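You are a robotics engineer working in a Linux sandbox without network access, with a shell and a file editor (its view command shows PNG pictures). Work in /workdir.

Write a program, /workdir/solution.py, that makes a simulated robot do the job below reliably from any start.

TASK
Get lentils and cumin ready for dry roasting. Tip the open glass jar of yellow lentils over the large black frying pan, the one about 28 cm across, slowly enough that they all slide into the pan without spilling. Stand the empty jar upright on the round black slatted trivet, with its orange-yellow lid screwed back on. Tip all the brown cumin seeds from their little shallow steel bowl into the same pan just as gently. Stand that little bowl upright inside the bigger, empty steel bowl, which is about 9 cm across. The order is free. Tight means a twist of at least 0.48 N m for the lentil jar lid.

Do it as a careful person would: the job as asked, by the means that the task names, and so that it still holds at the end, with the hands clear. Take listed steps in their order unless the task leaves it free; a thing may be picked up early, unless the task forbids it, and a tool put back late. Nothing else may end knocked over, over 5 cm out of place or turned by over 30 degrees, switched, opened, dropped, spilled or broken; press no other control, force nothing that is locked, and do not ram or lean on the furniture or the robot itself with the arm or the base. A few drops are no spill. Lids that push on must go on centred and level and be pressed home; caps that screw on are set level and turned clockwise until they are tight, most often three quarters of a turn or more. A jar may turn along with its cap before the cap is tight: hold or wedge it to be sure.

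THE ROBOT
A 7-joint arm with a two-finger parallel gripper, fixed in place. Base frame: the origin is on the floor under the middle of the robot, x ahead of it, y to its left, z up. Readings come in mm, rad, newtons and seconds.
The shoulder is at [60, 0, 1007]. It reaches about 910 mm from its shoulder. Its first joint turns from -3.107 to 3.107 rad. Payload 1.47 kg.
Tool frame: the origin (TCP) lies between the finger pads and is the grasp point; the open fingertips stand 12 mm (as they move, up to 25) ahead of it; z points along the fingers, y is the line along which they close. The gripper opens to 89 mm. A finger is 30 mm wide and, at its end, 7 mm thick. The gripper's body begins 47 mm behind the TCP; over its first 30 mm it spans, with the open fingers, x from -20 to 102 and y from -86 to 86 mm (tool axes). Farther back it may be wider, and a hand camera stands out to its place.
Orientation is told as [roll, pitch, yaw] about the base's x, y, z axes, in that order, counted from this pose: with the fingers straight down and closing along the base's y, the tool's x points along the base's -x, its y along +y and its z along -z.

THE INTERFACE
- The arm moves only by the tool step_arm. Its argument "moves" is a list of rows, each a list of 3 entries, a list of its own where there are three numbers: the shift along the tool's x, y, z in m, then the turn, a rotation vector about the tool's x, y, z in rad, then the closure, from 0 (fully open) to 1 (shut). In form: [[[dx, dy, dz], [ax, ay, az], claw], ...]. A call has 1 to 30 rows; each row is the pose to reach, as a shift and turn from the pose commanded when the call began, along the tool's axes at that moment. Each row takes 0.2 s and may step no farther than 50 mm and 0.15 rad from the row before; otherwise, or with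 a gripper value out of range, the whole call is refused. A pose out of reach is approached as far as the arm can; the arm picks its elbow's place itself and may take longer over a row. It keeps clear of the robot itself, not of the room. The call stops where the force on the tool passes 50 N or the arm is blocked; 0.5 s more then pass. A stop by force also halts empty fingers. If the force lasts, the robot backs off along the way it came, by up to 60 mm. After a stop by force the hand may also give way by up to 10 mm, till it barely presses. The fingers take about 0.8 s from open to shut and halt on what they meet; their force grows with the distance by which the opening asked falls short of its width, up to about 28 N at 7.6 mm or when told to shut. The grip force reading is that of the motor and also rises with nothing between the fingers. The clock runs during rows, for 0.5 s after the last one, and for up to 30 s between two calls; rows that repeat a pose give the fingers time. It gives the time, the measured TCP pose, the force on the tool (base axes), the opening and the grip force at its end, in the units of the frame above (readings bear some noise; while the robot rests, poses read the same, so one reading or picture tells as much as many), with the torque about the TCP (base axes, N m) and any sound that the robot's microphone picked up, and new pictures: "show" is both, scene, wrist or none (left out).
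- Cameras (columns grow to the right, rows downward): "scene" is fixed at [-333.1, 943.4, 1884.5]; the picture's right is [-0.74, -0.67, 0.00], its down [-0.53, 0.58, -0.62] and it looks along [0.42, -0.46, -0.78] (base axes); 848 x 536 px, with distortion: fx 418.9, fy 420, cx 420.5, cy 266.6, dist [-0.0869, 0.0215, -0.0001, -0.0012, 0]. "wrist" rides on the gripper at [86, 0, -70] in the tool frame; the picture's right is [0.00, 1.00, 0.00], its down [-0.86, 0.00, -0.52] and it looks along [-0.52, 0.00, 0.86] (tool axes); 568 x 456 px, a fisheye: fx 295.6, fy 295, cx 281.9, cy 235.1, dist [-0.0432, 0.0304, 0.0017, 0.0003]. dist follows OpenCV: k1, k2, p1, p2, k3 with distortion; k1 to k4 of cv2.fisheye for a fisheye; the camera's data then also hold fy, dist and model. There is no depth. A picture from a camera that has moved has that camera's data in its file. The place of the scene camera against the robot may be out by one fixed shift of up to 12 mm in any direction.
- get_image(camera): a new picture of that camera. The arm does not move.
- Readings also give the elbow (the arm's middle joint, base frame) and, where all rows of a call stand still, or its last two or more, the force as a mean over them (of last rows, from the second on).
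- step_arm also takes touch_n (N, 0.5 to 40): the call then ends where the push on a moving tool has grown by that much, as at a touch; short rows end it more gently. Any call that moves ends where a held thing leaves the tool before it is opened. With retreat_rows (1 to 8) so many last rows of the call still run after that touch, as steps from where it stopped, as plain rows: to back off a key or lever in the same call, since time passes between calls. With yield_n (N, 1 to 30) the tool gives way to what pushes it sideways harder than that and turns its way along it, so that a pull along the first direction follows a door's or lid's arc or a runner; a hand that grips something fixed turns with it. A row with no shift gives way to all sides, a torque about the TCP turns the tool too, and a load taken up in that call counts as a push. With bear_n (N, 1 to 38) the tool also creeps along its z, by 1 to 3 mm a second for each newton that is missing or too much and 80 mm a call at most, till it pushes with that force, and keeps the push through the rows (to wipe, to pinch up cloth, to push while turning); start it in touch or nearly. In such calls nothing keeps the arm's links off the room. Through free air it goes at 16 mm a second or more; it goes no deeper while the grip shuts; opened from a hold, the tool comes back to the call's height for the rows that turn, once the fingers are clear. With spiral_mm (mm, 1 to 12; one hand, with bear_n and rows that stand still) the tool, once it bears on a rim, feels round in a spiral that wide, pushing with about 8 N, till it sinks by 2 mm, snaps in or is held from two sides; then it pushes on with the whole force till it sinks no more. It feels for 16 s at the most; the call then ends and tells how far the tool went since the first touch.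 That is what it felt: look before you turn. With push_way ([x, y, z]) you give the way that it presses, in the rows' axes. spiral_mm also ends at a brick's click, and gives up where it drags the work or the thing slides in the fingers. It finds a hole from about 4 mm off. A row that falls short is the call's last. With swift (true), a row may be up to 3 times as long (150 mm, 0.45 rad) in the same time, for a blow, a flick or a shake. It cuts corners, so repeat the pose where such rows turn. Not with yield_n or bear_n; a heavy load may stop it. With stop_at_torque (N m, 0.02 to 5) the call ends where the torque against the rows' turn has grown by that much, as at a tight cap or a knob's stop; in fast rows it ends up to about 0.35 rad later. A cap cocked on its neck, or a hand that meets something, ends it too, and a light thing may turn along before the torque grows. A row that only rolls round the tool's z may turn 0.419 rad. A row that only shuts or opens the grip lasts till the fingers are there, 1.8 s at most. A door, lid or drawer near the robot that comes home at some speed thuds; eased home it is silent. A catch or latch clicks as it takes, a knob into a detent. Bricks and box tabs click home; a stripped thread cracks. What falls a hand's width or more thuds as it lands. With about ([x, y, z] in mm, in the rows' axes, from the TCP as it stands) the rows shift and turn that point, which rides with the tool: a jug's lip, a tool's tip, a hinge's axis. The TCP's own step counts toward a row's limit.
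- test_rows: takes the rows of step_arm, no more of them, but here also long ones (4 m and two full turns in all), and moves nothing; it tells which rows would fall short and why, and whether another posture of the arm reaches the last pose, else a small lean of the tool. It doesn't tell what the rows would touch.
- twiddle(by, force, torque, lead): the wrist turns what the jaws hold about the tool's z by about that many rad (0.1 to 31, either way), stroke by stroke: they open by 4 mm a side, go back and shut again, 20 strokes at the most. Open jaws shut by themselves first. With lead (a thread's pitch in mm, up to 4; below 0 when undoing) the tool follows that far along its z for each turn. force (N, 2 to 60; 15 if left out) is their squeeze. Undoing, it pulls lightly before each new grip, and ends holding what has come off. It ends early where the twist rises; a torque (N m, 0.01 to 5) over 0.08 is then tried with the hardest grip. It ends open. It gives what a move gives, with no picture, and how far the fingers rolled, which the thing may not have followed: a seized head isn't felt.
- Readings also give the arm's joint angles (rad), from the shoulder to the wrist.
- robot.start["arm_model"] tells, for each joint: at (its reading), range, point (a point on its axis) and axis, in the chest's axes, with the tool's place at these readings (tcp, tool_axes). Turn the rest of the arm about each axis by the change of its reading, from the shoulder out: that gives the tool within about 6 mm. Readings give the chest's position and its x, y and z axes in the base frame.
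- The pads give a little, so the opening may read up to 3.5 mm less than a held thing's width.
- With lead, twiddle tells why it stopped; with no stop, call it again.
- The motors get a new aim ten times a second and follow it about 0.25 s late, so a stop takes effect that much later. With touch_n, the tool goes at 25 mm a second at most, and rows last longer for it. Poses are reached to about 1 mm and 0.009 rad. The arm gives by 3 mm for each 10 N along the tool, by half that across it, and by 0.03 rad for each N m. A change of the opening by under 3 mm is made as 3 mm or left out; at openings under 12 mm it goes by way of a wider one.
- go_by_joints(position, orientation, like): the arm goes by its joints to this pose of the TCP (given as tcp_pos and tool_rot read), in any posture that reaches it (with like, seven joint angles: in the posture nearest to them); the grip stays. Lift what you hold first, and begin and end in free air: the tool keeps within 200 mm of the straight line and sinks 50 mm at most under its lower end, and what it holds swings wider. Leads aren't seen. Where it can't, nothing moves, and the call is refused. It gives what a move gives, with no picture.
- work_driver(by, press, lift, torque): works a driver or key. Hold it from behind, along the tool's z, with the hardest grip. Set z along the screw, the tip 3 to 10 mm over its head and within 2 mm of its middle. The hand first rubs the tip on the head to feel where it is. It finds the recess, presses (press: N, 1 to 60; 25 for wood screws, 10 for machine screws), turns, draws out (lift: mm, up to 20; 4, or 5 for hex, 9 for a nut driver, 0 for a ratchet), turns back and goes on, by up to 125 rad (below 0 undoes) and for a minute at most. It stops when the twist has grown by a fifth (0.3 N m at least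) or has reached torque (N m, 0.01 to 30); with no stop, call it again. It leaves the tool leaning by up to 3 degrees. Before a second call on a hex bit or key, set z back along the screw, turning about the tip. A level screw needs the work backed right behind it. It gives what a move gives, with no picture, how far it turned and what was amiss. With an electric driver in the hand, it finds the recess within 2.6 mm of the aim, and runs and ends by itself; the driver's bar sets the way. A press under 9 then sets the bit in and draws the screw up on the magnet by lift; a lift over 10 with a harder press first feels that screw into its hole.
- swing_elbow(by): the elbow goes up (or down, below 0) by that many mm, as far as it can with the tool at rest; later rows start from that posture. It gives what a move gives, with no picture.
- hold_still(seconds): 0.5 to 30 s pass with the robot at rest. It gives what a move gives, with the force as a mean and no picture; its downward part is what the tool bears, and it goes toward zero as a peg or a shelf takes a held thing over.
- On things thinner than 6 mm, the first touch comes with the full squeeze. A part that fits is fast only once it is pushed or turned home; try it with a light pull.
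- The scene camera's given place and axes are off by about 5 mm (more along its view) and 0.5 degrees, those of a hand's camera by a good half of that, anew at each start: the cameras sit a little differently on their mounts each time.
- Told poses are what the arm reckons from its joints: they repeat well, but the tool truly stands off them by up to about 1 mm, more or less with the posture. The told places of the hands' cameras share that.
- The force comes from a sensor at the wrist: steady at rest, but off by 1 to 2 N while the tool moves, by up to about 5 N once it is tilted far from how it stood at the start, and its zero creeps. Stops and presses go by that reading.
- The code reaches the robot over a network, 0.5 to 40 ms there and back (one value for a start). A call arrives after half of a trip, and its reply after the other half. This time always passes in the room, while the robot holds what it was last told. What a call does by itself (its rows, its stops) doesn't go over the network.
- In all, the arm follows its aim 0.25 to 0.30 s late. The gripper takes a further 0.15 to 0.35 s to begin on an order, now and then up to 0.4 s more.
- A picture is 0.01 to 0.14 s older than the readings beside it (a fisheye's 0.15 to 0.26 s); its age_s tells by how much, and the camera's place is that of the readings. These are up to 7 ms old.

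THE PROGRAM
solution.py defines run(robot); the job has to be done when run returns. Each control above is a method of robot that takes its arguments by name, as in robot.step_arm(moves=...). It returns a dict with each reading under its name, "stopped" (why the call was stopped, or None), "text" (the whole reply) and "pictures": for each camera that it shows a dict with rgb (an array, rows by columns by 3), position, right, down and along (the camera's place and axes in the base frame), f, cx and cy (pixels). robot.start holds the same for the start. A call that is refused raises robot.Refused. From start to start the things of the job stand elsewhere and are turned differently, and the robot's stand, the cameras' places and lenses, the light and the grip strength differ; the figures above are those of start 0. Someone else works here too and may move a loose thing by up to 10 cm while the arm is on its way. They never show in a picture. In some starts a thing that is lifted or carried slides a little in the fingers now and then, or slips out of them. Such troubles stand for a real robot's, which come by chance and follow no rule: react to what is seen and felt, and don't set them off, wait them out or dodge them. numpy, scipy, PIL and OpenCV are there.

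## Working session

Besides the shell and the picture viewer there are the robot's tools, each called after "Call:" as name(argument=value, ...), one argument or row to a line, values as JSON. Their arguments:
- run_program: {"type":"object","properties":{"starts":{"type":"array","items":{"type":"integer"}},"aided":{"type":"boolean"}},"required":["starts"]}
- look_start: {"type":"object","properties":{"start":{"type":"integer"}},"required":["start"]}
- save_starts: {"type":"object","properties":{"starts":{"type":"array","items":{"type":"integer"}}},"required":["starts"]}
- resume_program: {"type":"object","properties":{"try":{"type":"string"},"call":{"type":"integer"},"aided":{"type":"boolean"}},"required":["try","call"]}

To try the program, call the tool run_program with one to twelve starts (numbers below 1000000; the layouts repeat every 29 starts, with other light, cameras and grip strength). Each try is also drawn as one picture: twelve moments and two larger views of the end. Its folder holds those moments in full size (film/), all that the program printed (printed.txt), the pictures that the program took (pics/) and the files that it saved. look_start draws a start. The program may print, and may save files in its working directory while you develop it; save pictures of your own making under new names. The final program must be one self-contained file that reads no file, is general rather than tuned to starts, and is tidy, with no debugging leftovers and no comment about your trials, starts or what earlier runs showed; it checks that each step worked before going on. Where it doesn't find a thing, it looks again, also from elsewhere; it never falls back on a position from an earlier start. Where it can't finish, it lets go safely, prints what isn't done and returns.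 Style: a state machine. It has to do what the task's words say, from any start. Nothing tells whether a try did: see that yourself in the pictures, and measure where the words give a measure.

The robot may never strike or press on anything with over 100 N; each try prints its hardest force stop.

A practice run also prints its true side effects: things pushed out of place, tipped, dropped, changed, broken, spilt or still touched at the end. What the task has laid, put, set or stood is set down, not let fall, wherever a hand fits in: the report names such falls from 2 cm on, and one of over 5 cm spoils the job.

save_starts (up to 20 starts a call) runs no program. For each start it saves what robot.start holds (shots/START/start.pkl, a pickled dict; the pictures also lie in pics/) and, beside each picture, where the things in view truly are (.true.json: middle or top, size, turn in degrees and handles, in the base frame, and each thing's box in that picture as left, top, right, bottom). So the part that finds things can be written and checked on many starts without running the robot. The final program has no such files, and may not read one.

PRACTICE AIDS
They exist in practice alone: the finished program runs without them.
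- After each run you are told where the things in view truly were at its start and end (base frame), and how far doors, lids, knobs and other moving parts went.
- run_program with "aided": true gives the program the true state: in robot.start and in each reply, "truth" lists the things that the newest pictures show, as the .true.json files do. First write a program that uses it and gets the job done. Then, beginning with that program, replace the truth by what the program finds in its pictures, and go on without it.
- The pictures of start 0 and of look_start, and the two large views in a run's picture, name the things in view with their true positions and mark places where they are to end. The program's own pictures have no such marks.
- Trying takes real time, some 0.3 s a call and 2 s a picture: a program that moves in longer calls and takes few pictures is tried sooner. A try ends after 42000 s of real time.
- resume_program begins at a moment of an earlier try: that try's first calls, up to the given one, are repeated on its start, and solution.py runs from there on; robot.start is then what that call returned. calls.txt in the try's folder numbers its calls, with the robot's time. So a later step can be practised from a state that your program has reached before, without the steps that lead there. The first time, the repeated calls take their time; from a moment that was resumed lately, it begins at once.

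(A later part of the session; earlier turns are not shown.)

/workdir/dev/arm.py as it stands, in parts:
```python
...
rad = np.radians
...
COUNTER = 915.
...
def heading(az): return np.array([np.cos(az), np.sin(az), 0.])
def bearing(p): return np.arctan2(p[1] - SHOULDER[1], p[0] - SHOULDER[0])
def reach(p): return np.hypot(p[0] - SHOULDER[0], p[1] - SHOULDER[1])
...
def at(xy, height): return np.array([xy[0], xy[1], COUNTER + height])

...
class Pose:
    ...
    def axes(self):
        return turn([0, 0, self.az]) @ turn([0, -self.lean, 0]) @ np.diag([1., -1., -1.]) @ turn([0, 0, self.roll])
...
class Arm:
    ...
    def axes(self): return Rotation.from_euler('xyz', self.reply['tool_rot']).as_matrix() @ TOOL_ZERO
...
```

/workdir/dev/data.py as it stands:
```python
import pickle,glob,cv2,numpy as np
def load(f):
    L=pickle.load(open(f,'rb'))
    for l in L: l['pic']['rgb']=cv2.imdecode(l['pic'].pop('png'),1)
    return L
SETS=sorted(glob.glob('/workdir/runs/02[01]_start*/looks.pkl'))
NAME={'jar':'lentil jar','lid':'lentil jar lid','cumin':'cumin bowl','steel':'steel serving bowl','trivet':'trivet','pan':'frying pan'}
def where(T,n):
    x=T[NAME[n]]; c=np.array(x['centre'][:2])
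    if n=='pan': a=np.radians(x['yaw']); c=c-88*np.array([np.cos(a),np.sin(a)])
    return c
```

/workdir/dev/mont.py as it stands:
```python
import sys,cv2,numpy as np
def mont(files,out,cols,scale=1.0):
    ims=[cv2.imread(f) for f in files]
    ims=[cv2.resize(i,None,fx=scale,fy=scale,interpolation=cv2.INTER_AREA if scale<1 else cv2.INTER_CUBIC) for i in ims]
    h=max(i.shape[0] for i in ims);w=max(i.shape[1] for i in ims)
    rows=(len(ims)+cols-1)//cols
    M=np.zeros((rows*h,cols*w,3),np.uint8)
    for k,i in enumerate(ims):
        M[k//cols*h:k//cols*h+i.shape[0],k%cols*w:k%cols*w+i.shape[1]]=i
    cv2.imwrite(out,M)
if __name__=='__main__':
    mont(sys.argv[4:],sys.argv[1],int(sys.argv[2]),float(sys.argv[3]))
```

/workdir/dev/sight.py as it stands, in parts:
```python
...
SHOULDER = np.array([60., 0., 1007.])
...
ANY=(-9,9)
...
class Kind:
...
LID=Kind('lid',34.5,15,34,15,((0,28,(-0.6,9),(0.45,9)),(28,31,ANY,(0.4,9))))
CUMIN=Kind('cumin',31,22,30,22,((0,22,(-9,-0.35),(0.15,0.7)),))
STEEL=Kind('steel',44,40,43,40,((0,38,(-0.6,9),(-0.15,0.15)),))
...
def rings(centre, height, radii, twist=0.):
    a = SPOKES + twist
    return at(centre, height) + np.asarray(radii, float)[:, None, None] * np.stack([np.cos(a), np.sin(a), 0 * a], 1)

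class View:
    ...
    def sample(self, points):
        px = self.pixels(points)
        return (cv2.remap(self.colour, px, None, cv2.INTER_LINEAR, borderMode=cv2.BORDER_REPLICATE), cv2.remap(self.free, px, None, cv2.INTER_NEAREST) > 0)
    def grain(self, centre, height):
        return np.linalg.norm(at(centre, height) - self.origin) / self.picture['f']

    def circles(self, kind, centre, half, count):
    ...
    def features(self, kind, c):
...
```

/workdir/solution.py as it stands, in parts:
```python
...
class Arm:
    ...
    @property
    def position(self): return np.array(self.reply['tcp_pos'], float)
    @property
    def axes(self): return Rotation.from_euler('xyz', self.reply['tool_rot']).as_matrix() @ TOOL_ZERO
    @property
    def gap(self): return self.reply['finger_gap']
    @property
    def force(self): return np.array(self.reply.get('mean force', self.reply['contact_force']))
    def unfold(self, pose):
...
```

```bash
cd /workdir; cat > dev/t5.py <<'EOF'
import sys,time; sys.path.insert(0,'dev')
from data import *; from sight import *
import sight
np.set_printoptions(suppress=True,linewidth=250,precision=2)
JAR=Kind('jar',39,123,33,106,((32,34,ANY,ANY),(24,28,ANY,ANY)))
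KINDS=[JAR,LID,CUMIN,STEEL]
def busy(v,k,c):
    r=k.radius+np.arange(10,30,2.)
    P=rings(c,0,r); g=v.grain(c,0)
    a,ok=v.sample(P); 
    dx=v.sample(P+[g,0,0])[0]-v.sample(P-[g,0,0])[0]; dy=v.sample(P+[0,g,0])[0]-v.sample(P-[0,g,0])[0]
    m=np.sqrt((dx**2+dy**2).sum(2))[ok]
    return np.mean(m>0.08), np.median(m)
rows={k.name:[] for k in KINDS}
for f in SETS:
    L=load(f)
    for i,l in enumerate(L):
        if l['cam']!='wrist' or l['tag'] in('jar pre','lid cal'): continue
        v=View(l['pic'],l['tcp'],l['axes'],l['gap'])
        for k in KINDS:
            t=where(L[-1]['truth'],k.name)
            for c,s in v.circles(k,v.origin[:2],330 if l['tag']=='survey' else 200,12):
                ft=v.features(k,c)
                if ft is None: continue
                near=min([(np.linalg.norm(np.array(x['centre'][:2])-c),n) for n,x in L[-1]['truth'].items()])
                rows[k.name].append((f.split('/')[-2],i,np.linalg.norm(c-t),np.linalg.norm(c-v.origin[:2]),np.linalg.norm(c-SHOULDER[:2]),s,np.r_[busy(v,k,c),ft[3:]],l['tag'],near))
pickle.dump(rows,open('view/rows.pkl','wb'))
EOF
python3 dev/t5.py; cat > dev/t6.py <<'EOF'
import pickle,numpy as np
np.set_printoptions(suppress=True,linewidth=250,precision=2)
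rows=pickle.load(open('view/rows.pkl','rb'))
tests={'jar':lambda f:f[5]>0.15 and f[5]-f[7]>0.05,'lid':lambda f:f[5]>0.4 and f[7]>0.35,'cumin':lambda f:f[4]<-0.35 and f[5]>0.2,'steel':lambda f:abs(f[5])<0.15 and f[4]>-0.5}
for k,R in rows.items():
  for name,sel in (('survey',lambda r:r[7]=='survey'),('close',lambda r:r[7]!='survey' and r[3]<120),('over',lambda r:r[7]!='survey' and r[3]<20)):
    T=np.array([np.r_[r[2],r[5],r[6]] for r in R if r[2]<12 and sel(r) and r[3]<260])
    print(k,name,len(T),'d score busy medg gL gW bands'); print('  min',T.min(0)); print('  med',np.median(T,0)); print('  max',T.max(0))
    if name=='over': continue
    Fs=sorted([r for r in R if r[2]>=15 and (sel(r) or name=='close' and r[7]!='survey') and tests[k](r[6]) and r[4]<850],key=lambda r:-r[5]*(1.2-r[6][0]))[:4]
    for r in Fs: print('     false',r[0],r[1],np.round(r[2:5]),round(r[5],2),r[6],r[8][1],round(r[8][0]))
EOF
python3 dev/t6.py
```

```text
jar survey 17 d score busy medg gL gW bands
  min [ 0.65  0.52  0.17  0.02  4.69  0.02 -0.36  0.13 -0.41  0.08]
  med [ 4.84  0.73  0.28  0.03  5.07  0.11 -0.18  0.34 -0.24  0.29]
  max [11.61  0.87  0.45  0.06  5.36  0.16 -0.01  0.48  0.03  0.74]
jar close 30 d score busy medg gL gW bands
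  min [ 0.38  0.38  0.12  0.02  4.49  0.02 -0.24  0.   -0.44 -0.16]
  med [ 3.06  0.91  0.54  0.11  4.67  0.21 -0.12  0.26 -0.14 -0.04]
  max [10.92  0.94  0.61  0.16  5.27  0.37  0.18  0.56  0.13  0.57]
jar over 23 d score busy medg gL gW bands
  min [ 0.38  0.46  0.38  0.03  4.49  0.17 -0.24  0.   -0.24 -0.16]
  med [ 3.04  0.92  0.55  0.11  4.65  0.23 -0.12  0.26 -0.14 -0.07]
  max [10.58  0.94  0.61  0.16  4.88  0.37  0.01  0.43  0.05  0.57]
lid survey 14 d score busy medg gL gW bands
  min [ 0.58  0.94  0.    0.01  5.11  0.01 -0.24  0.56 -0.22  0.62]
  med [ 2.15  0.96  0.    0.01  5.25  0.09 -0.16  0.74 -0.17  0.75]
  max [ 4.7   0.98  0.03  0.02  5.4   0.16 -0.07  0.97 -0.11  0.93]
     false 021_start124 1 [114. 133. 414.] 0.65 [ 0.36  0.05  5.08  0.11 -0.36  0.92 -0.19  0.64] lentil jar 10
     false 021_start121 1 [152. 139. 575.] 0.61 [ 0.37  0.05  4.75  0.17 -0.78  0.84 -0.42  0.73] lentil jar 14
     false 021_start125 1 [169. 158. 547.] 0.51 [ 0.22  0.04  4.65  0.06 -0.42  0.73 -0.21  0.58] lentil jar 6
     false 021_start119 2 [448. 310. 755.] 0.75 [ 0.53  0.09  4.72  0.1  -0.21  1.03 -0.1   0.7 ] turmeric cup 29
lid close 24 d score busy medg gL gW bands
  min [ 0.57  0.64  0.    0.01  4.71  0.01 -0.39  0.37 -0.33  0.48]
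  med [ 1.84  0.96  0.    0.02  5.13  0.1  -0.25  0.9  -0.26  0.88]
  max [ 4.49  0.97  0.13  0.03  5.31  0.18 -0.    1.01 -0.06  0.95]
     false 021_start126 11 [139.   6. 538.] 0.63 [ 0.    0.01  4.95  0.07 -0.76  0.46 -0.79  0.45] cumin bowl 5
     false 021_start116 12 [139.   4. 547.] 0.61 [ 0.    0.01  5.16  0.1  -0.83  0.47 -0.88  0.42] cumin bowl 3
     false 020_start2 12 [118.   7. 602.] 0.6 [ 0.    0.02  5.1   0.04 -0.76  0.49 -0.81  0.37] cumin bowl 7
     false 021_start121 12 [100.   3. 585.] 0.6 [ 0.01  0.02  4.97  0.13 -0.77  0.49 -0.72  0.48] cumin bowl 5
lid over 14 d score busy medg gL gW bands
  min [ 0.79  0.95  0.    0.01  5.03  0.02 -0.39  0.88 -0.33  0.87]
  med [ 1.59  0.97  0.    0.02  5.12  0.11 -0.27  0.9  -0.28  0.89]
  max [ 3.16  0.97  0.02  0.02  5.28  0.18 -0.21  1.01 -0.25  0.95]
cumin survey 21 d score busy medg gL gW bands
  min [ 0.68  0.46  0.    0.02  4.73  0.02 -0.98  0.36]
  med [ 2.37  0.93  0.06  0.02  5.16  0.09 -0.84  0.45]
  max [11.42  0.96  0.25  0.03  5.3   0.17 -0.74  0.49]
     false 021_start126 2 [ 18. 263. 538.] 0.7 [ 0.25  0.02  5.15  0.07 -0.8   0.4 ] cumin bowl 18
     false 021_start120 0 [ 25. 312. 532.] 0.64 [ 0.25  0.03  4.83  0.12 -0.66  0.42] cumin bowl 25
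     false 021_start117 4 [ 15. 167. 460.] 0.53 [ 0.06  0.02  4.98  0.01 -0.8   0.45] cumin bowl 15
     false 021_start123 4 [ 20. 292. 537.] 0.63 [ 0.26  0.02  5.32  0.17 -0.9   0.4 ] cumin bowl 20
cumin close 23 d score busy medg gL gW bands
  min [ 0.2   0.65  0.    0.01  4.88  0.02 -0.94  0.36]
  med [ 2.27  0.95  0.01  0.02  5.12  0.1  -0.75  0.46]
  max [10.09  0.97  0.24  0.02  5.35  0.17 -0.59  0.51]
     false 021_start119 8 [199.   5. 394.] 0.6 [ 0.03  0.02  4.97  0.11 -0.35  1.02] lentil jar lid 6
     false 021_start116 6 [338. 159. 706.] 0.85 [ 0.39  0.04  4.65  0.13 -0.43  0.22] garam masala cup 13
     false 021_start120 6 [ 18. 183. 532.] 0.64 [ 0.21  0.01  5.14  0.11 -0.76  0.45] cumin bowl 18
     false 021_start127 6 [ 18. 183. 525.] 0.57 [ 0.22  0.02  5.14  0.14 -0.85  0.43] cumin bowl 18
cumin over 14 d score busy medg gL gW bands
  min [ 0.2   0.91  0.    0.01  4.88  0.02 -0.84  0.36]
  med [ 1.77  0.96  0.    0.02  5.1   0.1  -0.75  0.45]
  max [ 2.89  0.97  0.03  0.02  5.2   0.17 -0.59  0.5 ]
steel survey 22 d score busy medg gL gW bands
  min [ 0.35  0.38  0.08  0.02  4.6   0.   -0.23 -0.12]
  med [ 2.15  0.66  0.21  0.03  5.08  0.09  0.09 -0.01]
  max [5.81 0.83 0.25 0.04 5.33 0.16 0.39 0.03]
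     false 021_start122 1 [ 26. 146. 534.] 0.69 [ 0.22  0.02  5.27  0.12 -0.14 -0.01] steel serving bowl 26
     false 021_start123 2 [ 22.  67. 493.] 0.67 [ 0.21  0.02  5.29  0.15  0.2  -0.06] steel serving bowl 22
     false 021_start125 1 [380. 185. 559.] 0.75 [ 0.34  0.04  4.7   0.07 -0.12  0.05] lentil jar 32
     false 021_start116 1 [ 27. 132. 430.] 0.62 [ 0.17  0.01  5.38  0.07  0.21 -0.07] steel serving bowl 27
steel close 49 d score busy medg gL gW bands
  min [ 0.31  0.31  0.01  0.01  4.84  0.01 -0.37 -0.04]
  med [ 8.96  0.53  0.09  0.02  5.11  0.1  -0.18  0.01]
  max [11.97  0.8   0.2   0.02  5.39  0.16  0.41  0.04]
     false 021_start127 7 [290. 190. 454.] 0.89 [ 0.37  0.04  4.94  0.18  0.07 -0.03] top right drawer unit pan drawer 44
     false 021_start127 7 [ 21.  92. 421.] 0.59 [ 0.18  0.02  5.07  0.14 -0.13  0.01] steel serving bowl 21
     false 021_start119 8 [311. 173. 524.] 0.77 [ 0.43  0.05  5.06  0.12  0.01 -0.03] lentil jar 53
     false 020_start1 7 [ 21.  93. 454.] 0.58 [ 0.17  0.02  5.3   0.12 -0.07 -0.  ] steel serving bowl 21
steel over 45 d score busy medg gL gW bands
  min [ 0.31  0.31  0.01  0.01  4.84  0.01 -0.37 -0.02]
  med [ 9.07  0.52  0.09  0.02  5.11  0.1  -0.19  0.01]
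  max [11.97  0.79  0.19  0.02  5.39  0.16  0.03  0.04]
```

```bash
cd /workdir; cat runs/014_start0/printed.txt | cut -c1-150 | head -16; python3 - <<'EOF'
import pickle
L=pickle.load(open('runs/006_start0/log.pkl','rb'))
print([t for t,_ in L]); print(L[-1][1]['text'][:900])
EOF
python3 dev/mont.py view/m.png 4 0.7 runs/004_start0/pics/0{09,10,11,13,14,15,16,17}_wrist.png
```

```text
above [ 453.9  241.4 1075. ] F [-0.3 -0.5 -0.2] T [0.09, -0.05, 0.01] gap 17.7 0.0 jar 28.0 rel 241.0
  STOP stopped in row 6: the force on the tool changed by as much as was asked; the commanded pose now lies on the row's line, as far along as the too
p [ 453.6  240.9 1066.6] F [-2.1 -1.5  7.5] T [-0.02, 0.05, 0.03] gap 17.7 0.0 jar 28.0 rel 241.0
p [ 453.5  240.8 1066.5] F [-2.  -1.  14.6] T [-0.04, 0.08, 0.02] gap 17.7 0.1 jar 28.0 rel 241.0
p [ 453.8  240.8 1066.3] F [-4.  -2.7 22.1] T [-0.04, 0.1, 0.11] gap 17.9 1.4 jar 28.0 rel 241.0
p [ 453.2  241.3 1066.2] F [-1.5 -0.9 26.9] T [-0.07, 0.05, 0.03] gap 18.5 2.1 jar 28.0 rel 241.0
p [ 453.2  241.2 1066.1] F [-3.4 -1.5 34.4] T [-0.1, 0.19, 0.03] gap 18.7 2.8 jar 28.0 rel 241.0
p [ 453.   241.5 1065.9] F [-3.3 -2.5 41.2] T [-0.08, 0.14, 0.01] gap 19.2 4.6 jar 28.0 rel 241.0
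p [ 452.7  241.7 1065.9] F [-1.8 -1.1 43.8] T [-0.16, 0.14, 0.0] gap 19.2 4.9 jar 28.0 rel 241.0
t [ 452.8  241.8 1065.8] F [-0.4 -0.6 44.8] T [-0.09, -0.03, 0.27] gap 19.2 5.6 jar 28.0 rel 245.0
t [ 452.8  242.1 1066. ] F [-0.6 -1.1 44.9] T [-0.06, -0.03, 0.46] gap 19.5 5.4 jar 28.0 rel 250.0
t [ 452.9  242.3 1066. ] F [-1.8 -0.5 45. ] T [-0.05, 0.01, 0.62] gap 19.5 5.3 jar 27.0 rel 253.0
t [ 453.   241.7 1065.9] F [ 1.5  0.  44.5] T [-0.12, -0.07, 0.52] gap 19.5 4.9 jar 23.0 rel 254.0
t [ 453.1  242.2 1065.8] F [-0.7 -0.6 44.5] T [-0.04, -0.13, 0.49] gap 20.0 6.1 jar 18.0 rel 253.0
above [ 453.4  240.7 1075.8] F [-0.3 -0.4  0.1] T [0.05, -0.02, 0.01] gap 32.5 0.1 jar 18.0 rel 253.0
  STOP stopped in row 8: the force on the tool changed by as much as was asked; the commanded pose now lies on the row's line, as far along as the tooTraceback (most recent call last):
  File "<stdin>", line 2, in <module>
FileNotFoundError: [Errno 2] No such file or directory: 'runs/006_start0/log.pkl'
```

View /workdir/view/m.png

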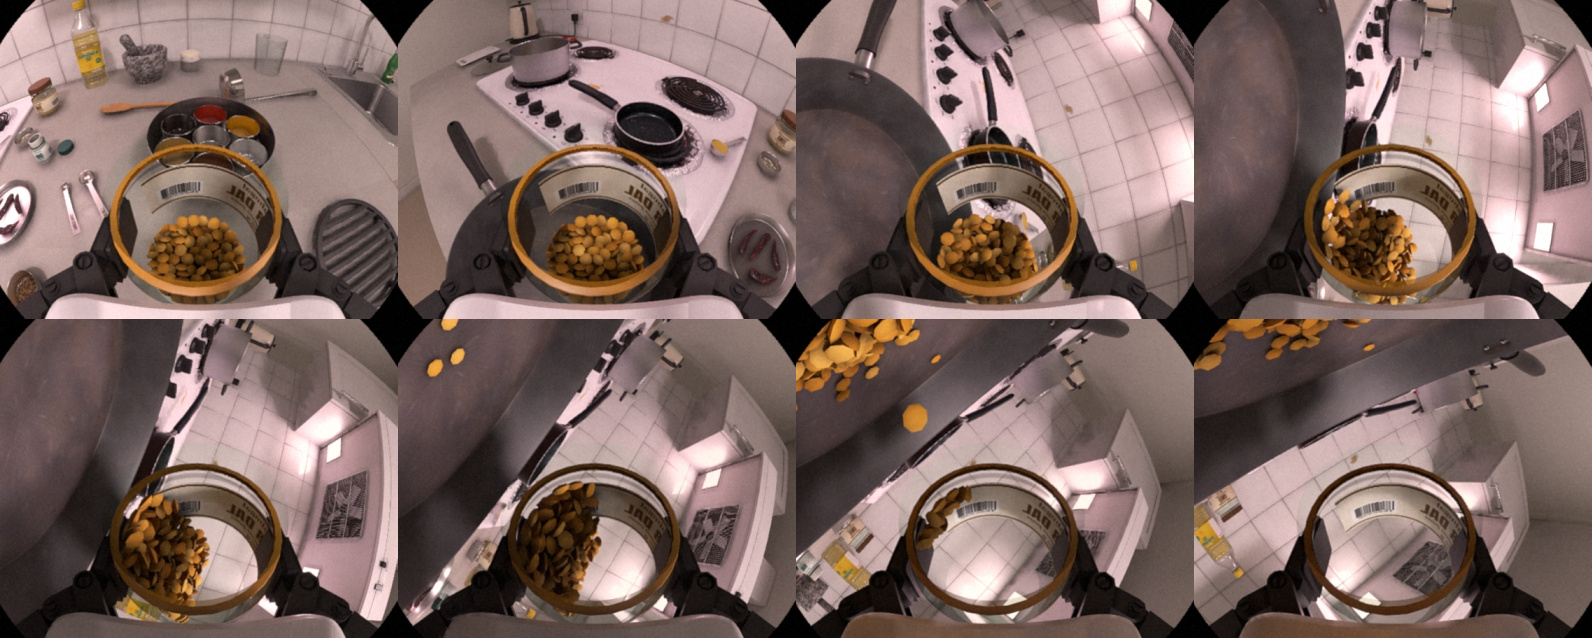

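```bash
cd /workdir; cat > dev/clear.py <<'EOF'
import sys,json; sys.path.insert(0,'dev')
from arm import *
from data import where,NAME
SIZE={'jar':(39,123),'lid':(34.5,15),'cumin':(31,22),'steel':(44,40),'trivet':(90,18),'pan':(140,50)}
def hand(gap,flat):
    g=gap/2; tip=25-13*(gap/89)**3
    sections=[(tip,-15,15,g+7),(-25,-15,15,g+28),(-47,-20,20,g+42),(-77,-20,102,g+42),(-90,-40,102,50),(-170,-45,45,50)]
    pts=[]
    for (z0,a0,b0,y0),(z1,a1,b1,y1) in zip(sections,sections[1:]):
        for t in np.linspace(0,1,5):
            for y in np.linspace(-1,1,9):
                for x in (a0+t*(a1-a0),b0+t*(b1-b0)): pts.append((x,y*(y0+t*(y1-y0)),z0+t*(z1-z0)))
    pts+=[(-120,y,z) for y in(-45,0,45) for z in (-200,-247,-290)]
    return np.array(pts)
def clearance(pose,gap,P,skip):
    pts=pose.p+hand(gap,0)@pose.axes.T
    return min((np.maximum(np.linalg.norm(pts[:,:2]-c,axis=1)-SIZE[n][0],pts[:,2]-COUNTER-SIZE[n][1]).min(),n) for n,c in P.items() if n not in skip)
for s in range(29):
    T={}
    for ss in (s,s+29):
      for c in('scene','wrist'):
        try:
            for x in json.load(open(f'shots/{ss}/pics/000_{c}.true.json'))['things']: T[x['name']]=x
        except Exception: pass
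    P={n:where(T,n) for n in NAME if NAME[n] in T}
    c=P['cumin']; az=bearing(c)
    o=[clearance(Pose(at(c,27.5)-8*heading(az+rad(off)),az+rad(off),rad(l)),76,P,('cumin','jar','lid')) for l,off in((55,0),(50,0),(45,0),(55,15),(55,-15))]
    c=P['jar']; az=bearing(c)
    print(s,int(reach(P['cumin'])),[(int(a),b) for a,b in o],'jar',int(reach(c)),clearance(Pose(at(c,76),az,rad(72)),89,P,('jar',)))
EOF
python3 dev/clear.py | sed 's/np.float64//'
```

```text
0 543 [(7, 'steel'), (14, 'steel'), (22, 'steel'), (10, 'steel'), (10, 'steel')] jar 549 ((52.27343927000021), 'lid')
1 452 [(111, 'steel'), (111, 'steel'), (111, 'steel'), (122, 'steel'), (93, 'steel')] jar 347 ((64.55764381192796), 'cumin')
2 595 [(23, 'steel'), (25, 'steel'), (27, 'steel'), (41, 'steel'), (18, 'steel')] jar 617 ((76.0960460559705), 'cumin')
3 559 [(6, 'steel'), (14, 'steel'), (22, 'steel'), (8, 'steel'), (6, 'steel')] jar 478 ((50.76926884193915), 'lid')
4 537 [(19, 'steel'), (21, 'steel'), (25, 'steel'), (37, 'steel'), (16, 'steel')] jar 439 ((46.11193696868904), 'trivet')
5 581 [(32, 'steel'), (31, 'steel'), (30, 'steel'), (46, 'steel'), (22, 'steel')] jar 566 ((36.025948323073294), 'cumin')
6 625 [(32, 'steel'), (33, 'steel'), (35, 'steel'), (48, 'steel'), (24, 'steel')] jar 438 ((55.17635321833184), 'lid')
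7 540 [(2, 'steel'), (5, 'steel'), (6, 'steel'), (18, 'steel'), (4, 'steel')] jar 374 ((52.86305219737656), 'lid')
8 582 [(6, 'steel'), (14, 'steel'), (22, 'steel'), (6, 'steel'), (6, 'steel')] jar 420 ((43.025948323073294), 'lid')
9 647 [(0, 'steel'), (2, 'steel'), (6, 'steel'), (-4, 'steel'), (-6, 'pan')] jar 545 ((42.884355521041584), 'trivet')
10 532 [(138, 'steel'), (138, 'steel'), (138, 'steel'), (145, 'steel'), (124, 'steel')] jar 379 ((43.025948323073294), 'lid')
11 527 [(6, 'steel'), (12, 'steel'), (14, 'steel'), (2, 'steel'), (6, 'steel')] jar 422 ((87.83062784080215), 'trivet')
12 594 [(-4, 'steel'), (0, 'steel'), (0, 'steel'), (-8, 'steel'), (1, 'steel')] jar 579 ((45.742762719009875), 'trivet')
13 571 [(2, 'steel'), (7, 'steel'), (8, 'steel'), (-1, 'steel'), (5, 'steel')] jar 488 ((48.601169916978165), 'trivet')
14 606 [(51, 'steel'), (53, 'steel'), (56, 'steel'), (61, 'steel'), (27, 'steel')] jar 615 ((44.675854510374435), 'cumin')
15 488 [(60, 'steel'), (60, 'steel'), (60, 'steel'), (49, 'steel'), (64, 'steel')] jar 546 ((45.742762719009875), 'trivet')
16 606 [(6, 'steel'), (14, 'steel'), (22, 'steel'), (6, 'steel'), (6, 'steel')] jar 605 ((30.760788084069077), 'steel')
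17 557 [(10, 'steel'), (13, 'steel'), (17, 'steel'), (22, 'steel'), (6, 'steel')] jar 526 ((50.76926884193915), 'lid')
18 510 [(6, 'steel'), (14, 'steel'), (22, 'steel'), (9, 'steel'), (6, 'steel')] jar 483 ((50.76926884193915), 'lid')
19 499 [(48, 'steel'), (49, 'steel'), (49, 'steel'), (66, 'steel'), (36, 'steel')] jar 344 ((43.025948323073294), 'lid')
20 606 [(-1, 'steel'), (2, 'steel'), (3, 'steel'), (-1, 'steel'), (6, 'steel')] jar 578 ((85.64399919220105), 'cumin')
21 579 [(4, 'steel'), (7, 'steel'), (11, 'steel'), (2, 'steel'), (6, 'steel')] jar 531 ((43.0141843055097), 'cumin')
22 554 [(6, 'steel'), (14, 'steel'), (22, 'steel'), (8, 'steel'), (11, 'steel')] jar 457 ((48.742762719009875), 'lid')
23 538 [(74, 'steel'), (74, 'steel'), (74, 'steel'), (84, 'steel'), (60, 'steel')] jar 374 ((43.025948323073294), 'lid')
24 560 [(17, 'steel'), (17, 'steel'), (17, 'steel'), (30, 'steel'), (4, 'steel')] jar 532 ((44.24820556116242), 'cumin')
25 544 [(-4, 'steel'), (0, 'steel'), (0, 'steel'), (-8, 'steel'), (2, 'steel')] jar 537 ((45.742762719009875), 'trivet')
26 558 [(59, 'steel'), (60, 'steel'), (61, 'steel'), (78, 'steel'), (50, 'steel')] jar 520 ((50.76926884193915), 'lid')
27 610 [(6, 'steel'), (14, 'steel'), (22, 'steel'), (6, 'steel'), (6, 'steel')] jar 570 ((50.76926884193915), 'lid')
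28 519 [(-1, 'steel'), (0, 'steel'), (3, 'steel'), (-6, 'steel'), (2, 'steel')] jar 347 ((43.025948323073294), 'lid')
```

```bash
cd /workdir; cat > dev/main.py <<'EOF'
"""Tips the lentils and the cumin into the frying pan and puts the jar and the little bowl away.

Lengths are in mm and angles in rad. A "height" is counted from the counter top.
Every thing of the job is round, so the wrist camera finds it as a level circle of known size.
"""
from dataclasses import dataclass, replace

import cv2
import numpy as np
from scipy import ndimage
from scipy.optimize import least_squares
from scipy.spatial.transform import Rotation

rad = np.radians
UP = np.array([0., 0., 1.])
TOOL_ZERO = np.diag([-1., 1., -1.])     # the tool's axes at roll = pitch = yaw = 0
SHOULDER = np.array([60., 0.])
CAMERA = np.array([86., 0., -70.])      # in the tool's axes
OPEN = 89.
COUNTER = 915.
TRAVEL = 175.                           # at this height the fingers pass over everything
SIDE_REACH = 440.                       # nearer than this the arm cannot fold for a side grip
TIGHT = 0.48                            # N m
MAX_TRIES = 6


class Setback(Exception):
    """A step did not work out; its state is begun afresh."""


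# ---------------------------------------------------------------- geometry

def turn(vector):
    return Rotation.from_rotvec(vector).as_matrix()


def turn_vector(matrix):
    return Rotation.from_matrix(matrix).as_rotvec()


def heading(azimuth):
    return np.array([np.cos(azimuth), np.sin(azimuth), 0.])


def bearing(point):
    return np.arctan2(point[1] - SHOULDER[1], point[0] - SHOULDER[0])


def apart(a, b):
    return np.linalg.norm(np.asarray(a)[..., :2] - np.asarray(b)[..., :2], axis=-1)


def reach(point):
    return apart(point, SHOULDER)


def at(place, height):
    return np.array([place[0], place[1], COUNTER + height])


def polar(azimuth, distance, height=0.):
    return at(SHOULDER, height) + distance * heading(azimuth)


SPOKES = np.array([heading(a) for a in np.linspace(0, 2 * np.pi, 96, endpoint=False)])


def rings(place, height, radii):
    """Points on level circles, as [radius, spoke, xyz]; the height may differ by spoke."""
    return at(place, 0) + np.reshape(height, (-1, 1)) * UP + np.reshape(radii, (-1, 1, 1)) * SPOKES


@dataclass(frozen=True)
class Pose:
    """A tool pose. With no lean the fingers point down; they lean out towards the azimuth."""
    point: np.ndarray
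    azimuth: float
    lean: float = 0.
    roll: float = 0.

    @property
    def axes(self):
        return (turn([0, 0, self.azimuth]) @ turn([0, -self.lean, 0])
                @ np.diag([1., -1., -1.]) @ turn([0, 0, self.roll]))

    @property
    def height(self):
        return self.point[2] - COUNTER

    def shifted(self, by):
        return replace(self, point=self.point + by)

    def raised_to(self, height):
        return replace(self, point=at(self.point, height))


def facing(place, height, lean=0., roll=0., short=0.):
    """The pose at a place, or that much short of it, with the hand in line with the shoulder."""
    azimuth = bearing(place)
    return Pose(at(place, height) - short * heading(azimuth), azimuth, lean, roll)


def camera_over(place, height, lean=rad(20), short=0.):
    pose = facing(place, height, lean, short=short)
    return pose.shifted(-pose.axes @ CAMERA)


def between(a, b, step, angle, arc):
    """Rows from one pose to another, in a line or in an arc round the shoulder."""
    swing = abs(b.azimuth - a.azimuth) + abs(b.lean - a.lean) + abs(b.roll - a.roll)
    length = np.linalg.norm(b.point - a.point) * (1.3 if arc else 1)
    poses = []
    for t in np.linspace(0, 1, int(np.ceil(max(length / step, swing / angle, 1))) + 1)[1:]:
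        def mix(of):
            return of(a) + t * (of(b) - of(a))
        point = mix(lambda p: p.point)
        if arc:
            point = polar(mix(lambda p: bearing(p.point)), mix(lambda p: reach(p.point)), point[2] - COUNTER)
        poses.append(Pose(point, mix(lambda p: p.azimuth), mix(lambda p: p.lean), mix(lambda p: p.roll)))
    return poses


def fingertip(gap):
    """How far the fingertips stand ahead of the TCP."""
    return 25 - 13 * (gap / OPEN) ** 3


def hand_outline(gap):
    """Points on the outside of fingers, gripper and wrist, in the tool's axes."""
    half = gap / 2
    slices = np.array([(fingertip(gap), -15, 15, half + 7), (-25, -15, 15, half + 28),
                       (-47, -20, 20, half + 42), (-77, -20, 102, half + 42),
                       (-90, -38, 102, 50), (-170, -45, 45, 50)])
    points = [(x, y * width, z)
              for a, b in zip(slices, slices[1:]) for z, low, high, width in np.linspace(a, b, 5)
              for x in (low, high) for y in np.linspace(-1, 1, 9)]
    return np.array(points + [(-120, y, z) for y in (-45, 0, 45) for z in (-200, -245, -290)])


# ---------------------------------------------------------------- the things

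ANY = (-9, 9)
WARM_INSIDE, DARK_INSIDE = (0, -1), (1, 0)


@dataclass(frozen=True)
class Band:
    """A ring of a thing, with its range of log brightness and log warmth against its surround."""
    height: float
    radii: tuple
    bright: tuple = ANY
    warm: tuple = ANY


@dataclass(frozen=True)
class Kind:
    """The size of a thing, and how it looks in one of its conditions."""
    name: str
    radius: float
    height: float
    rim: float                  # radius of the circle that is looked for
    rim_height: float
    edge: tuple                 # how brightness and warmth change outward across that circle
    bands: tuple
    alone: bool = True          # it has bare counter round it
    base: float = 0.            # height of what it stands on


NEUTRAL = (-0.25, 0.2)
PAN = Kind('frying pan', 140, 50, 138.5, 50, DARK_INSIDE,
           (Band(50, (115, 132), (-9, -0.15), NEUTRAL),), alone=False)
TRIVET = Kind('trivet', 90, 18, 89.3, 18, DARK_INSIDE, (Band(18, (60, 87), (-9, -0.15), NEUTRAL),))
LID = Kind('lid', 34.5, 15, 34, 15, WARM_INSIDE, (Band(15, (5, 31), (-0.6, 9), (0.3, 9)),))
JAR = Kind('jar', 39, 123, 34.5, 106, WARM_INSIDE, (Band(106, (32, 33.5), warm=(0.12, 9)),))
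CAPPED_JAR = Kind('jar', 39, 127, 34, 127, WARM_INSIDE, (Band(127, (5, 31), warm=(0.3, 9)),), alone=False)
CUMIN = Kind('little bowl', 31, 22, 29.5, 22, (1, -0.5), (Band(15, (3, 22), (-9, -0.4), (0.2, 0.7)),))
LITTLE_BOWL = Kind('little bowl', 31, 22, 30, 22, DARK_INSIDE, (Band(22, (3, 27), warm=(-0.25, 0.7)),))
STEEL_BOWL = Kind('steel bowl', 44, 40, 43, 40, DARK_INSIDE,
                  (Band(40, (3, 40), warm=NEUTRAL), Band(4, (36.5, 39), bright=(-9, -0.2))))
JAR_ON_TRIVET = replace(CAPPED_JAR, base=TRIVET.height)
NESTED_BOWL = replace(LITTLE_BOWL, base=4, alone=False)


def outline(kind, place):
    return np.vstack([rings(place, kind.base + h, kind.radius + 2)[0] for h in (0, kind.height)])


# ---------------------------------------------------------------- seeing

class View:
    """A wrist picture as log brightness, log warmth (red over blue) and marks of edges."""

    def __init__(self, picture, tcp, tool, gap, mount):
        self.picture = picture
        self.origin = picture['position'] + tool @ mount
        self.axes = np.column_stack([picture['right'], picture['down'], picture['along']])
        log = np.log(cv2.GaussianBlur(picture['rgb'].astype(np.float32), (0, 0), 0.9) + 12)
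        colour = np.dstack([log.mean(2), log[..., 0] - log[..., 2]])
        slope = np.sqrt(sum((g ** 2).sum(2) for g in self.slopes(colour)))
        self.layers = np.dstack([colour, slope > max(0.04, 3 * np.median(slope))])
        self.clear = np.zeros(slope.shape, np.uint8)
        cv2.circle(self.clear, (int(picture['cx']), int(picture['cy'])), int(picture['f']), 1, -1)
        self.clear[int(picture['cy'] + 0.58 * picture['f']):] = 0
        half, tip = gap / 2, fingertip(gap) + 2
        finger = ((half - 2, tip), (half + 9, tip), (half - 2, -30), (half + 20, -20))
        link = ((half, -18), (half + 36, -28), (half + 36, -50), (half / 2, -50))
        for side in (-1, 1):
            for part in (finger, link):
                self.hide(tcp + np.array([(x, side * y, z) for x in (-15, 17) for y, z in part]) @ tool.T)

    @staticmethod
    def slopes(image):
        return [cv2.Sobel(image, cv2.CV_32F, *way, scale=1 / 8) for way in ((1, 0), (0, 1))]

    def pixels(self, points):
        p = self.picture
        local = (points - self.origin) @ self.axes
        side = np.hypot(local[..., 0], local[..., 1]) + 1e-9
        angle = np.arctan2(side, local[..., 2])
        scale = angle * np.polyval([*p['dist'][::-1], 1], np.minimum(angle, 1.3) ** 2) / side
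        return (local[..., :2] * scale[..., None] * [p['f'], p['fy']] + [p['cx'], p['cy']]).astype(np.float32)

    def hide(self, points):
        cv2.fillConvexPoly(self.clear, cv2.convexHull(self.pixels(points).astype(np.int32)), 0)

    def sample(self, points):
        """The layers at a 2-D array of points, and which of the points are in view."""
        pixels = self.pixels(points)
        return (cv2.remap(self.layers, pixels, None, cv2.INTER_LINEAR, borderMode=cv2.BORDER_REPLICATE),
                cv2.remap(self.clear, pixels, None, cv2.INTER_NEAREST) > 0)

    def pixel_size(self, place, height):
        return np.linalg.norm(at(place, height) - self.origin) / self.picture['f']

    def near_side(self, kind, place):
        """The spokes on which the camera sees the thing's outer wall."""
        return SPOKES @ (self.origin - at(place, 0)) > kind.radius

    def circles(self, kind, place, within):
        """Centres of circles like the rim, each with the share of its visible part that is edge."""
        height = kind.base + kind.rim_height
        step = max(self.pixel_size(place, height), kind.rim / 40)
        ticks = np.arange(-within - kind.rim, within + kind.rim, step)
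        grid = at(place, height) + np.dstack([*np.meshgrid(ticks, ticks), np.zeros((len(ticks),) * 2)])
        plan, seen = self.sample(grid)
        gx, gy = self.slopes(plan[..., :2])
        weight = seen / ((gx ** 2 + gy ** 2).sum(2) + 0.02 ** 2)
        size = int(kind.rim / step) + 4
        v, u = np.mgrid[-size:size + 1, -size:size + 1]
        ring = np.exp(-0.5 * (np.hypot(u, v) - kind.rim / step) ** 2)
        ring, twice = ring / ring.sum(), 2 * np.arctan2(v, u)

        def gather(image, kernel):
            return cv2.filter2D(image.astype(np.float32), -1, kernel, borderType=cv2.BORDER_CONSTANT)
        share = (gather((gx ** 2 - gy ** 2).sum(2) * weight, ring * np.cos(twice))
                 + gather(2 * (gx * gy).sum(2) * weight, ring * np.sin(twice)))
        share /= np.maximum(gather(seen, ring), 0.7 if kind.alone else 0.4)
        peaks = (share == ndimage.maximum_filter(share, 7)) & (share > 0.25) & (apart(grid, place) < within)
        return [(share[peaks][k], grid[peaks][k][:2]) for k in np.argsort(-share[peaks])[:12]]

    def surround(self, kind, place):
        height = kind.base + np.where(self.near_side(kind, place), 0, kind.height)
        values, seen = self.sample(rings(place, height, kind.radius + np.arange(8, 26, 2)))
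        return values[seen]

    def likeness(self, kind, place):
        """From 0 to 1: how well the colours at a place suit the kind."""
        around = self.surround(kind, place)
        if len(around) < 100:
            return 0.
        score = np.clip(2 - 4 * around[:, 2].mean(), 0.2, 1) if kind.alone else 1.
        for band in kind.bands:
            values, seen = self.sample(rings(place, kind.base + band.height, np.linspace(*band.radii, 6)))
            if not seen.any():
                return 0.
            contrast = np.median(values[seen], 0) - np.median(around, 0)
            for value, (low, high) in zip(contrast, (band.bright, band.warm)):
                score *= np.clip(1 + min(value - low, high - value) / 0.1, 0.3, 1)
        return score

    def fit(self, kind, place):
        """Centre and radius of the rim, from its edge along the spokes."""
        height, radius = kind.base + kind.rim_height, kind.rim
        for width in np.array([4., 3., 2.]) * max(1, self.pixel_size(place, height)):
            radii = radius + np.linspace(-width, width, 31)
            outer, seen = self.sample(rings(place, height, radii + 0.7))
            step = (outer - self.sample(rings(place, height, radii - 0.7))[0])[..., :2] @ kind.edge
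            use = seen.all(0) & (step.max(0) > 0.02) & ~self.near_side(kind, place)
            if use.sum() < 20:
                break
            spokes, found = SPOKES[use, :2], radii[step.argmax(0)][use]
            *shift, radius = least_squares(
                lambda v: np.append(spokes @ v[:2] + v[2] - found, 2 * (v[2] - kind.rim)),
                [0, 0, radius], loss='soft_l1', f_scale=0.4).x
            place = place + shift
        return place, radius

    def sightings(self, kind, place, within):
        """(score, place) of all that might be the thing, best first."""
        found = [(share * self.likeness(kind, centre), centre)
                 for share, centre in self.circles(kind, place, within)]
        return sorted(found, key=lambda sighting: -sighting[0])

    def locate(self, kind, place, within, sure=0.45):
        found = self.sightings(kind, place, within)
        return self.fit(kind, found[0][1])[0] if found and found[0][0] > sure else None

    def covered(self, kind, place, radius, warmth):
        """The area (mm2) of a vessel's floor that has the warm colour of food."""
        radii = np.arange(0.5, radius)
        values, seen = self.sample(rings(place, 5, radii))
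        warm = seen & (values[..., 1] - np.median(self.surround(kind, place)[:, 1]) > warmth)
        return warm.mean(1) @ (2 * np.pi * radii)


# ---------------------------------------------------------------- moving

class Arm:
    def __init__(self, robot):
        self.robot, self.reply = robot, robot.start
        self.claw = 0.
        self.pose = None        # the pose last aimed at

    @property
    def point(self):
        return np.array(self.reply['tcp_pos'], float)

    @property
    def axes(self):
        return Rotation.from_euler('xyz', self.reply['tool_rot']).as_matrix() @ TOOL_ZERO

    @property
    def height(self):
        return self.point[2] - COUNTER

    @property
    def gap(self):
        return self.reply['finger_gap']

    @property
    def force(self):
        return np.array(self.reply.get('mean force', self.reply['contact_force']))

    @property
    def torque(self):
        return np.array(self.reply['torque'])

    def row(self, shift, rotation):
        """A row of step_arm from a shift and a turn in the base's axes."""
        return [(self.axes.T @ shift / 1000).tolist(), (self.axes.T @ rotation).tolist(), self.claw]

    def unfold(self, pose):
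        """Goes to a pose by the joints, with the elbow up and the wrist untwisted."""
        like = [pose.azimuth, 0, 0, 1.6 + 0.7 * pose.lean, 0, 1.5 - 1.7 * pose.lean, pose.roll]
        angles = Rotation.from_matrix(pose.axes @ TOOL_ZERO.T).as_euler('xyz')
        try:
            self.reply = self.robot.go_by_joints(position=pose.point.tolist(), orientation=angles.tolist(),
                                                 like=[float(q) for q in like])
        except self.robot.Refused:
            return False
        self.pose = pose
        return True

    def follow(self, poses, **options):
        """Runs through the poses; False where the arm stopped or fell short."""
        def miss(pose):
            return np.linalg.norm(pose.point - self.point) + 150 * np.linalg.norm(turn_vector(pose.axes @ self.axes.T))

        for first in range(0, len(poses), 30):
            part = poses[first:first + 30]
            moves = [self.row(pose.point - self.point, turn_vector(pose.axes @ self.axes.T)) for pose in part]
            self.reply = self.robot.step_arm(moves=moves, **options)
            self.pose = part[-1]
            if self.reply['stopped'] or miss(self.pose) > 12:
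                self.pose = replace(min(part, key=miss), point=self.point)
                return False
        return True

    def go(self, pose, step=30., angle=0.1, arc=False, rest=0, **options):
        if not self.follow(between(self.pose, pose, step, angle, arc) + [pose] * rest, **options):
            raise Setback(f"the arm did not get there: {self.reply['stopped'] or 'out of reach'}")

    def rise(self, height, step=20.):
        for _ in range(3):
            if self.height < height - 5:
                self.follow(between(self.pose, self.pose.raised_to(height), step, 0.1, False))

    def travel(self, pose, height=TRAVEL, step=35.):
        """Up, across at that height at least, and down; it ends at rest."""
        self.rise(height)
        self.go(pose.raised_to(max(height, pose.height)), step, arc=True, rest=2 * (pose.height >= height))
        if pose.height < height:
            self.go(pose, 20., rest=2)

    def nudge(self, shift=np.zeros(3), rotation=np.zeros(3), rows=1, rest=0, **options):
        """Moves on from the commanded pose, which under load is not the measured one."""
        moves = [self.row(shift * min(k / rows, 1), rotation * min(k / rows, 1)) for k in range(1, rows + rest + 1)]
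        self.reply = self.robot.step_arm(moves=moves, **options)
        self.pose = replace(self.pose, point=self.point)

    def touch_down(self, lowest, force=3.):
        """Sinks till the tool or what it holds bears on something; False if it never does."""
        self.nudge(rest=2)
        free = self.force[2]
        for _ in range(4):
            self.nudge(UP * (lowest - self.height), rows=int(np.clip((self.height - lowest) / 2, 1, 30)),
                       touch_n=force)
            if not self.reply['stopped']:
                return self.force[2] - free > force / 2
            self.nudge(-UP, rest=2)
            if self.force[2] - free > force / 4:
                return True
        return False

    def set_gap(self, gap):
        self.claw = float(np.clip(1 - gap / OPEN, 0, 1))
        self.nudge()


# ---------------------------------------------------------------- grips

@dataclass(frozen=True)
class Grip:
    """How a thing is taken: the TCP's place against it, the openings and the way in."""
    height: float
    opening: float              # gap on the way in and out
    width: tuple                # gaps that show the thing is held
    lean: float = 0.
    short: float = 0.           # towards the shoulder from the thing's axis
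    aside: float = 0.           # along the tool's y
    hover: float = 60.          # the way in begins that much higher
    back: float = 0.            # and that much nearer to the shoulder

    def pose(self, place, base=0., roll=0.):
        pose = facing(place, base + self.height, self.lean, roll, self.short)
        return pose.shifted(self.aside * pose.axes[:, 1])

    def above(self, pose):
        return pose.shifted(self.hover * UP - self.back * heading(pose.azimuth))


JAR_SIDE = Grip(76, OPEN, (72, 81), rad(72), short=3, hover=85, back=27)
JAR_TOP = Grip(97, OPEN, (72, 81), rad(20), short=3, hover=75, back=10)
LID_TOP = Grip(20.5, 82, (63, 72), hover=70)
BOWL_SIDE = Grip(31, 74, (55, 64), rad(50), short=9)
BOWL_TOP = Grip(27, 74, (55, 64))
BOWL_WALL = Grip(37.7, 24, (3, 11), aside=28)
WALL_OFFSET = 21.               # TCP from the steel bowl's axis: room for the outer finger
LID_SEATED = 135.5              # heights of the TCP: holding the lid on the neck,
LID_PRESSED = 151.5             # and with the fingertips on the screwed-down lid


@dataclass
class Load:
    kind: Kind
    grip: Grip
    taken_at: Pose
    shape: np.ndarray           # its outline in the tool's axes


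# ---------------------------------------------------------------- the job

class Job:
    def __init__(self, robot):
        self.robot, self.arm = robot, Arm(robot)
        self.mount = np.zeros(3)    # the wrist camera's error, in the tool's axes
        self.places = {}            # name: (kind, place) as last seen
        self.view = None
        self.load = None
        self.grid = self.clutter = None
        self.to_do = {'lentils': 'the lentils are not in the pan',
                      'lid': 'the lid is not screwed tight on the jar',
                      'jar': 'the jar does not stand on the trivet',
                      'cumin': 'the cumin is not in the pan',
                      'bowl': 'the little bowl does not stand in the steel bowl'}

    # ------------------------------------------------------------ looking

    def place(self, kind):
        return self.places[kind.name][1]

    def note(self, kind, place):
        self.places[kind.name] = (kind, np.array(place[:2]))

    def others(self, kind):
        return [known for name, known in self.places.items() if name != kind.name]

    def look(self):
        arm = self.arm
        picture = self.robot.get_image(camera='wrist')['pictures']['wrist']
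        self.view = View(picture, arm.point, arm.axes, arm.gap, self.mount)
        if self.load:
            self.view.hide(arm.point + self.load.shape @ arm.axes.T)
        return self.view

    def look_down_on(self, kind, place):
        height = kind.base + (350 if kind is PAN else 270)
        self.travel(camera_over(place, height, short=30 if self.load else 0))
        return self.look()

    def inspect(self, kind, guess):
        """Looks straight down on a place, and follows the thing if it stands off it."""
        for _ in range(3):
            if not 250 < reach(guess) < 830:
                break
            place = self.look_down_on(kind, guess).locate(kind, guess, 135)
            if place is None or any(apart(place, other) < 0.8 * its.radius and its.base == kind.base
                                    for its, other in self.others(kind)):
                break
            if apart(place, guess) < 15:
                self.note(kind, place)
                return place
            guess = place
        return None

    def sweep(self, again=False):
        views = []
        azimuths = rad([95, 65, 35, 5, -25] if again else [95, 55, 15, -25])
        for azimuth in sorted(azimuths, reverse=self.arm.pose.azimuth > azimuths.mean()):
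            self.travel(camera_over(polar(azimuth, 440 if again else 510), 340 if again else 420, rad(31)))
            views.append(self.look())
        return views

    def search(self, kind, views):
        """Inspects the likeliest places that the views show."""
        found = [s for view in views for s in view.sightings(kind, view.origin, 380) if reach(s[1]) < 830]
        tried = []
        for _, guess in sorted(found, key=lambda sighting: -sighting[0]):
            if (len(tried) < 3 and all(apart(guess, place) > 70 for place in tried)
                    and all(apart(guess, place) > its.radius + 15 for its, place in self.others(kind))):
                tried.append(guess)
                if (place := self.inspect(kind, guess)) is not None:
                    return place
        return None

    def find(self, kind):
        """Where a thing is now. With an empty hand the whole counter is searched if need be."""
        place = self.inspect(kind, self.place(kind)) if kind.name in self.places else None
        for again in (False, True):
            if place is None and not self.load:
                place = self.search(kind, self.sweep(again))
        if place is None:
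            raise Setback(f'the {kind.name} is not to be seen')
        return place

    def calibrate(self):
        """Measures the camera's error on the lid: between opposite views it cancels."""
        self.mount = np.zeros(3)
        seen, radius = self.view.fit(LID, self.find(LID))
        tool, distance = self.arm.axes, self.view.origin[2] - COUNTER - LID.height
        places = []
        for roll in rad([-90, 90]):
            self.travel(facing(seen, TRAVEL, roll=roll))
            places.append(self.look().locate(LID, seen, 20))
        if any(place is None for place in places):
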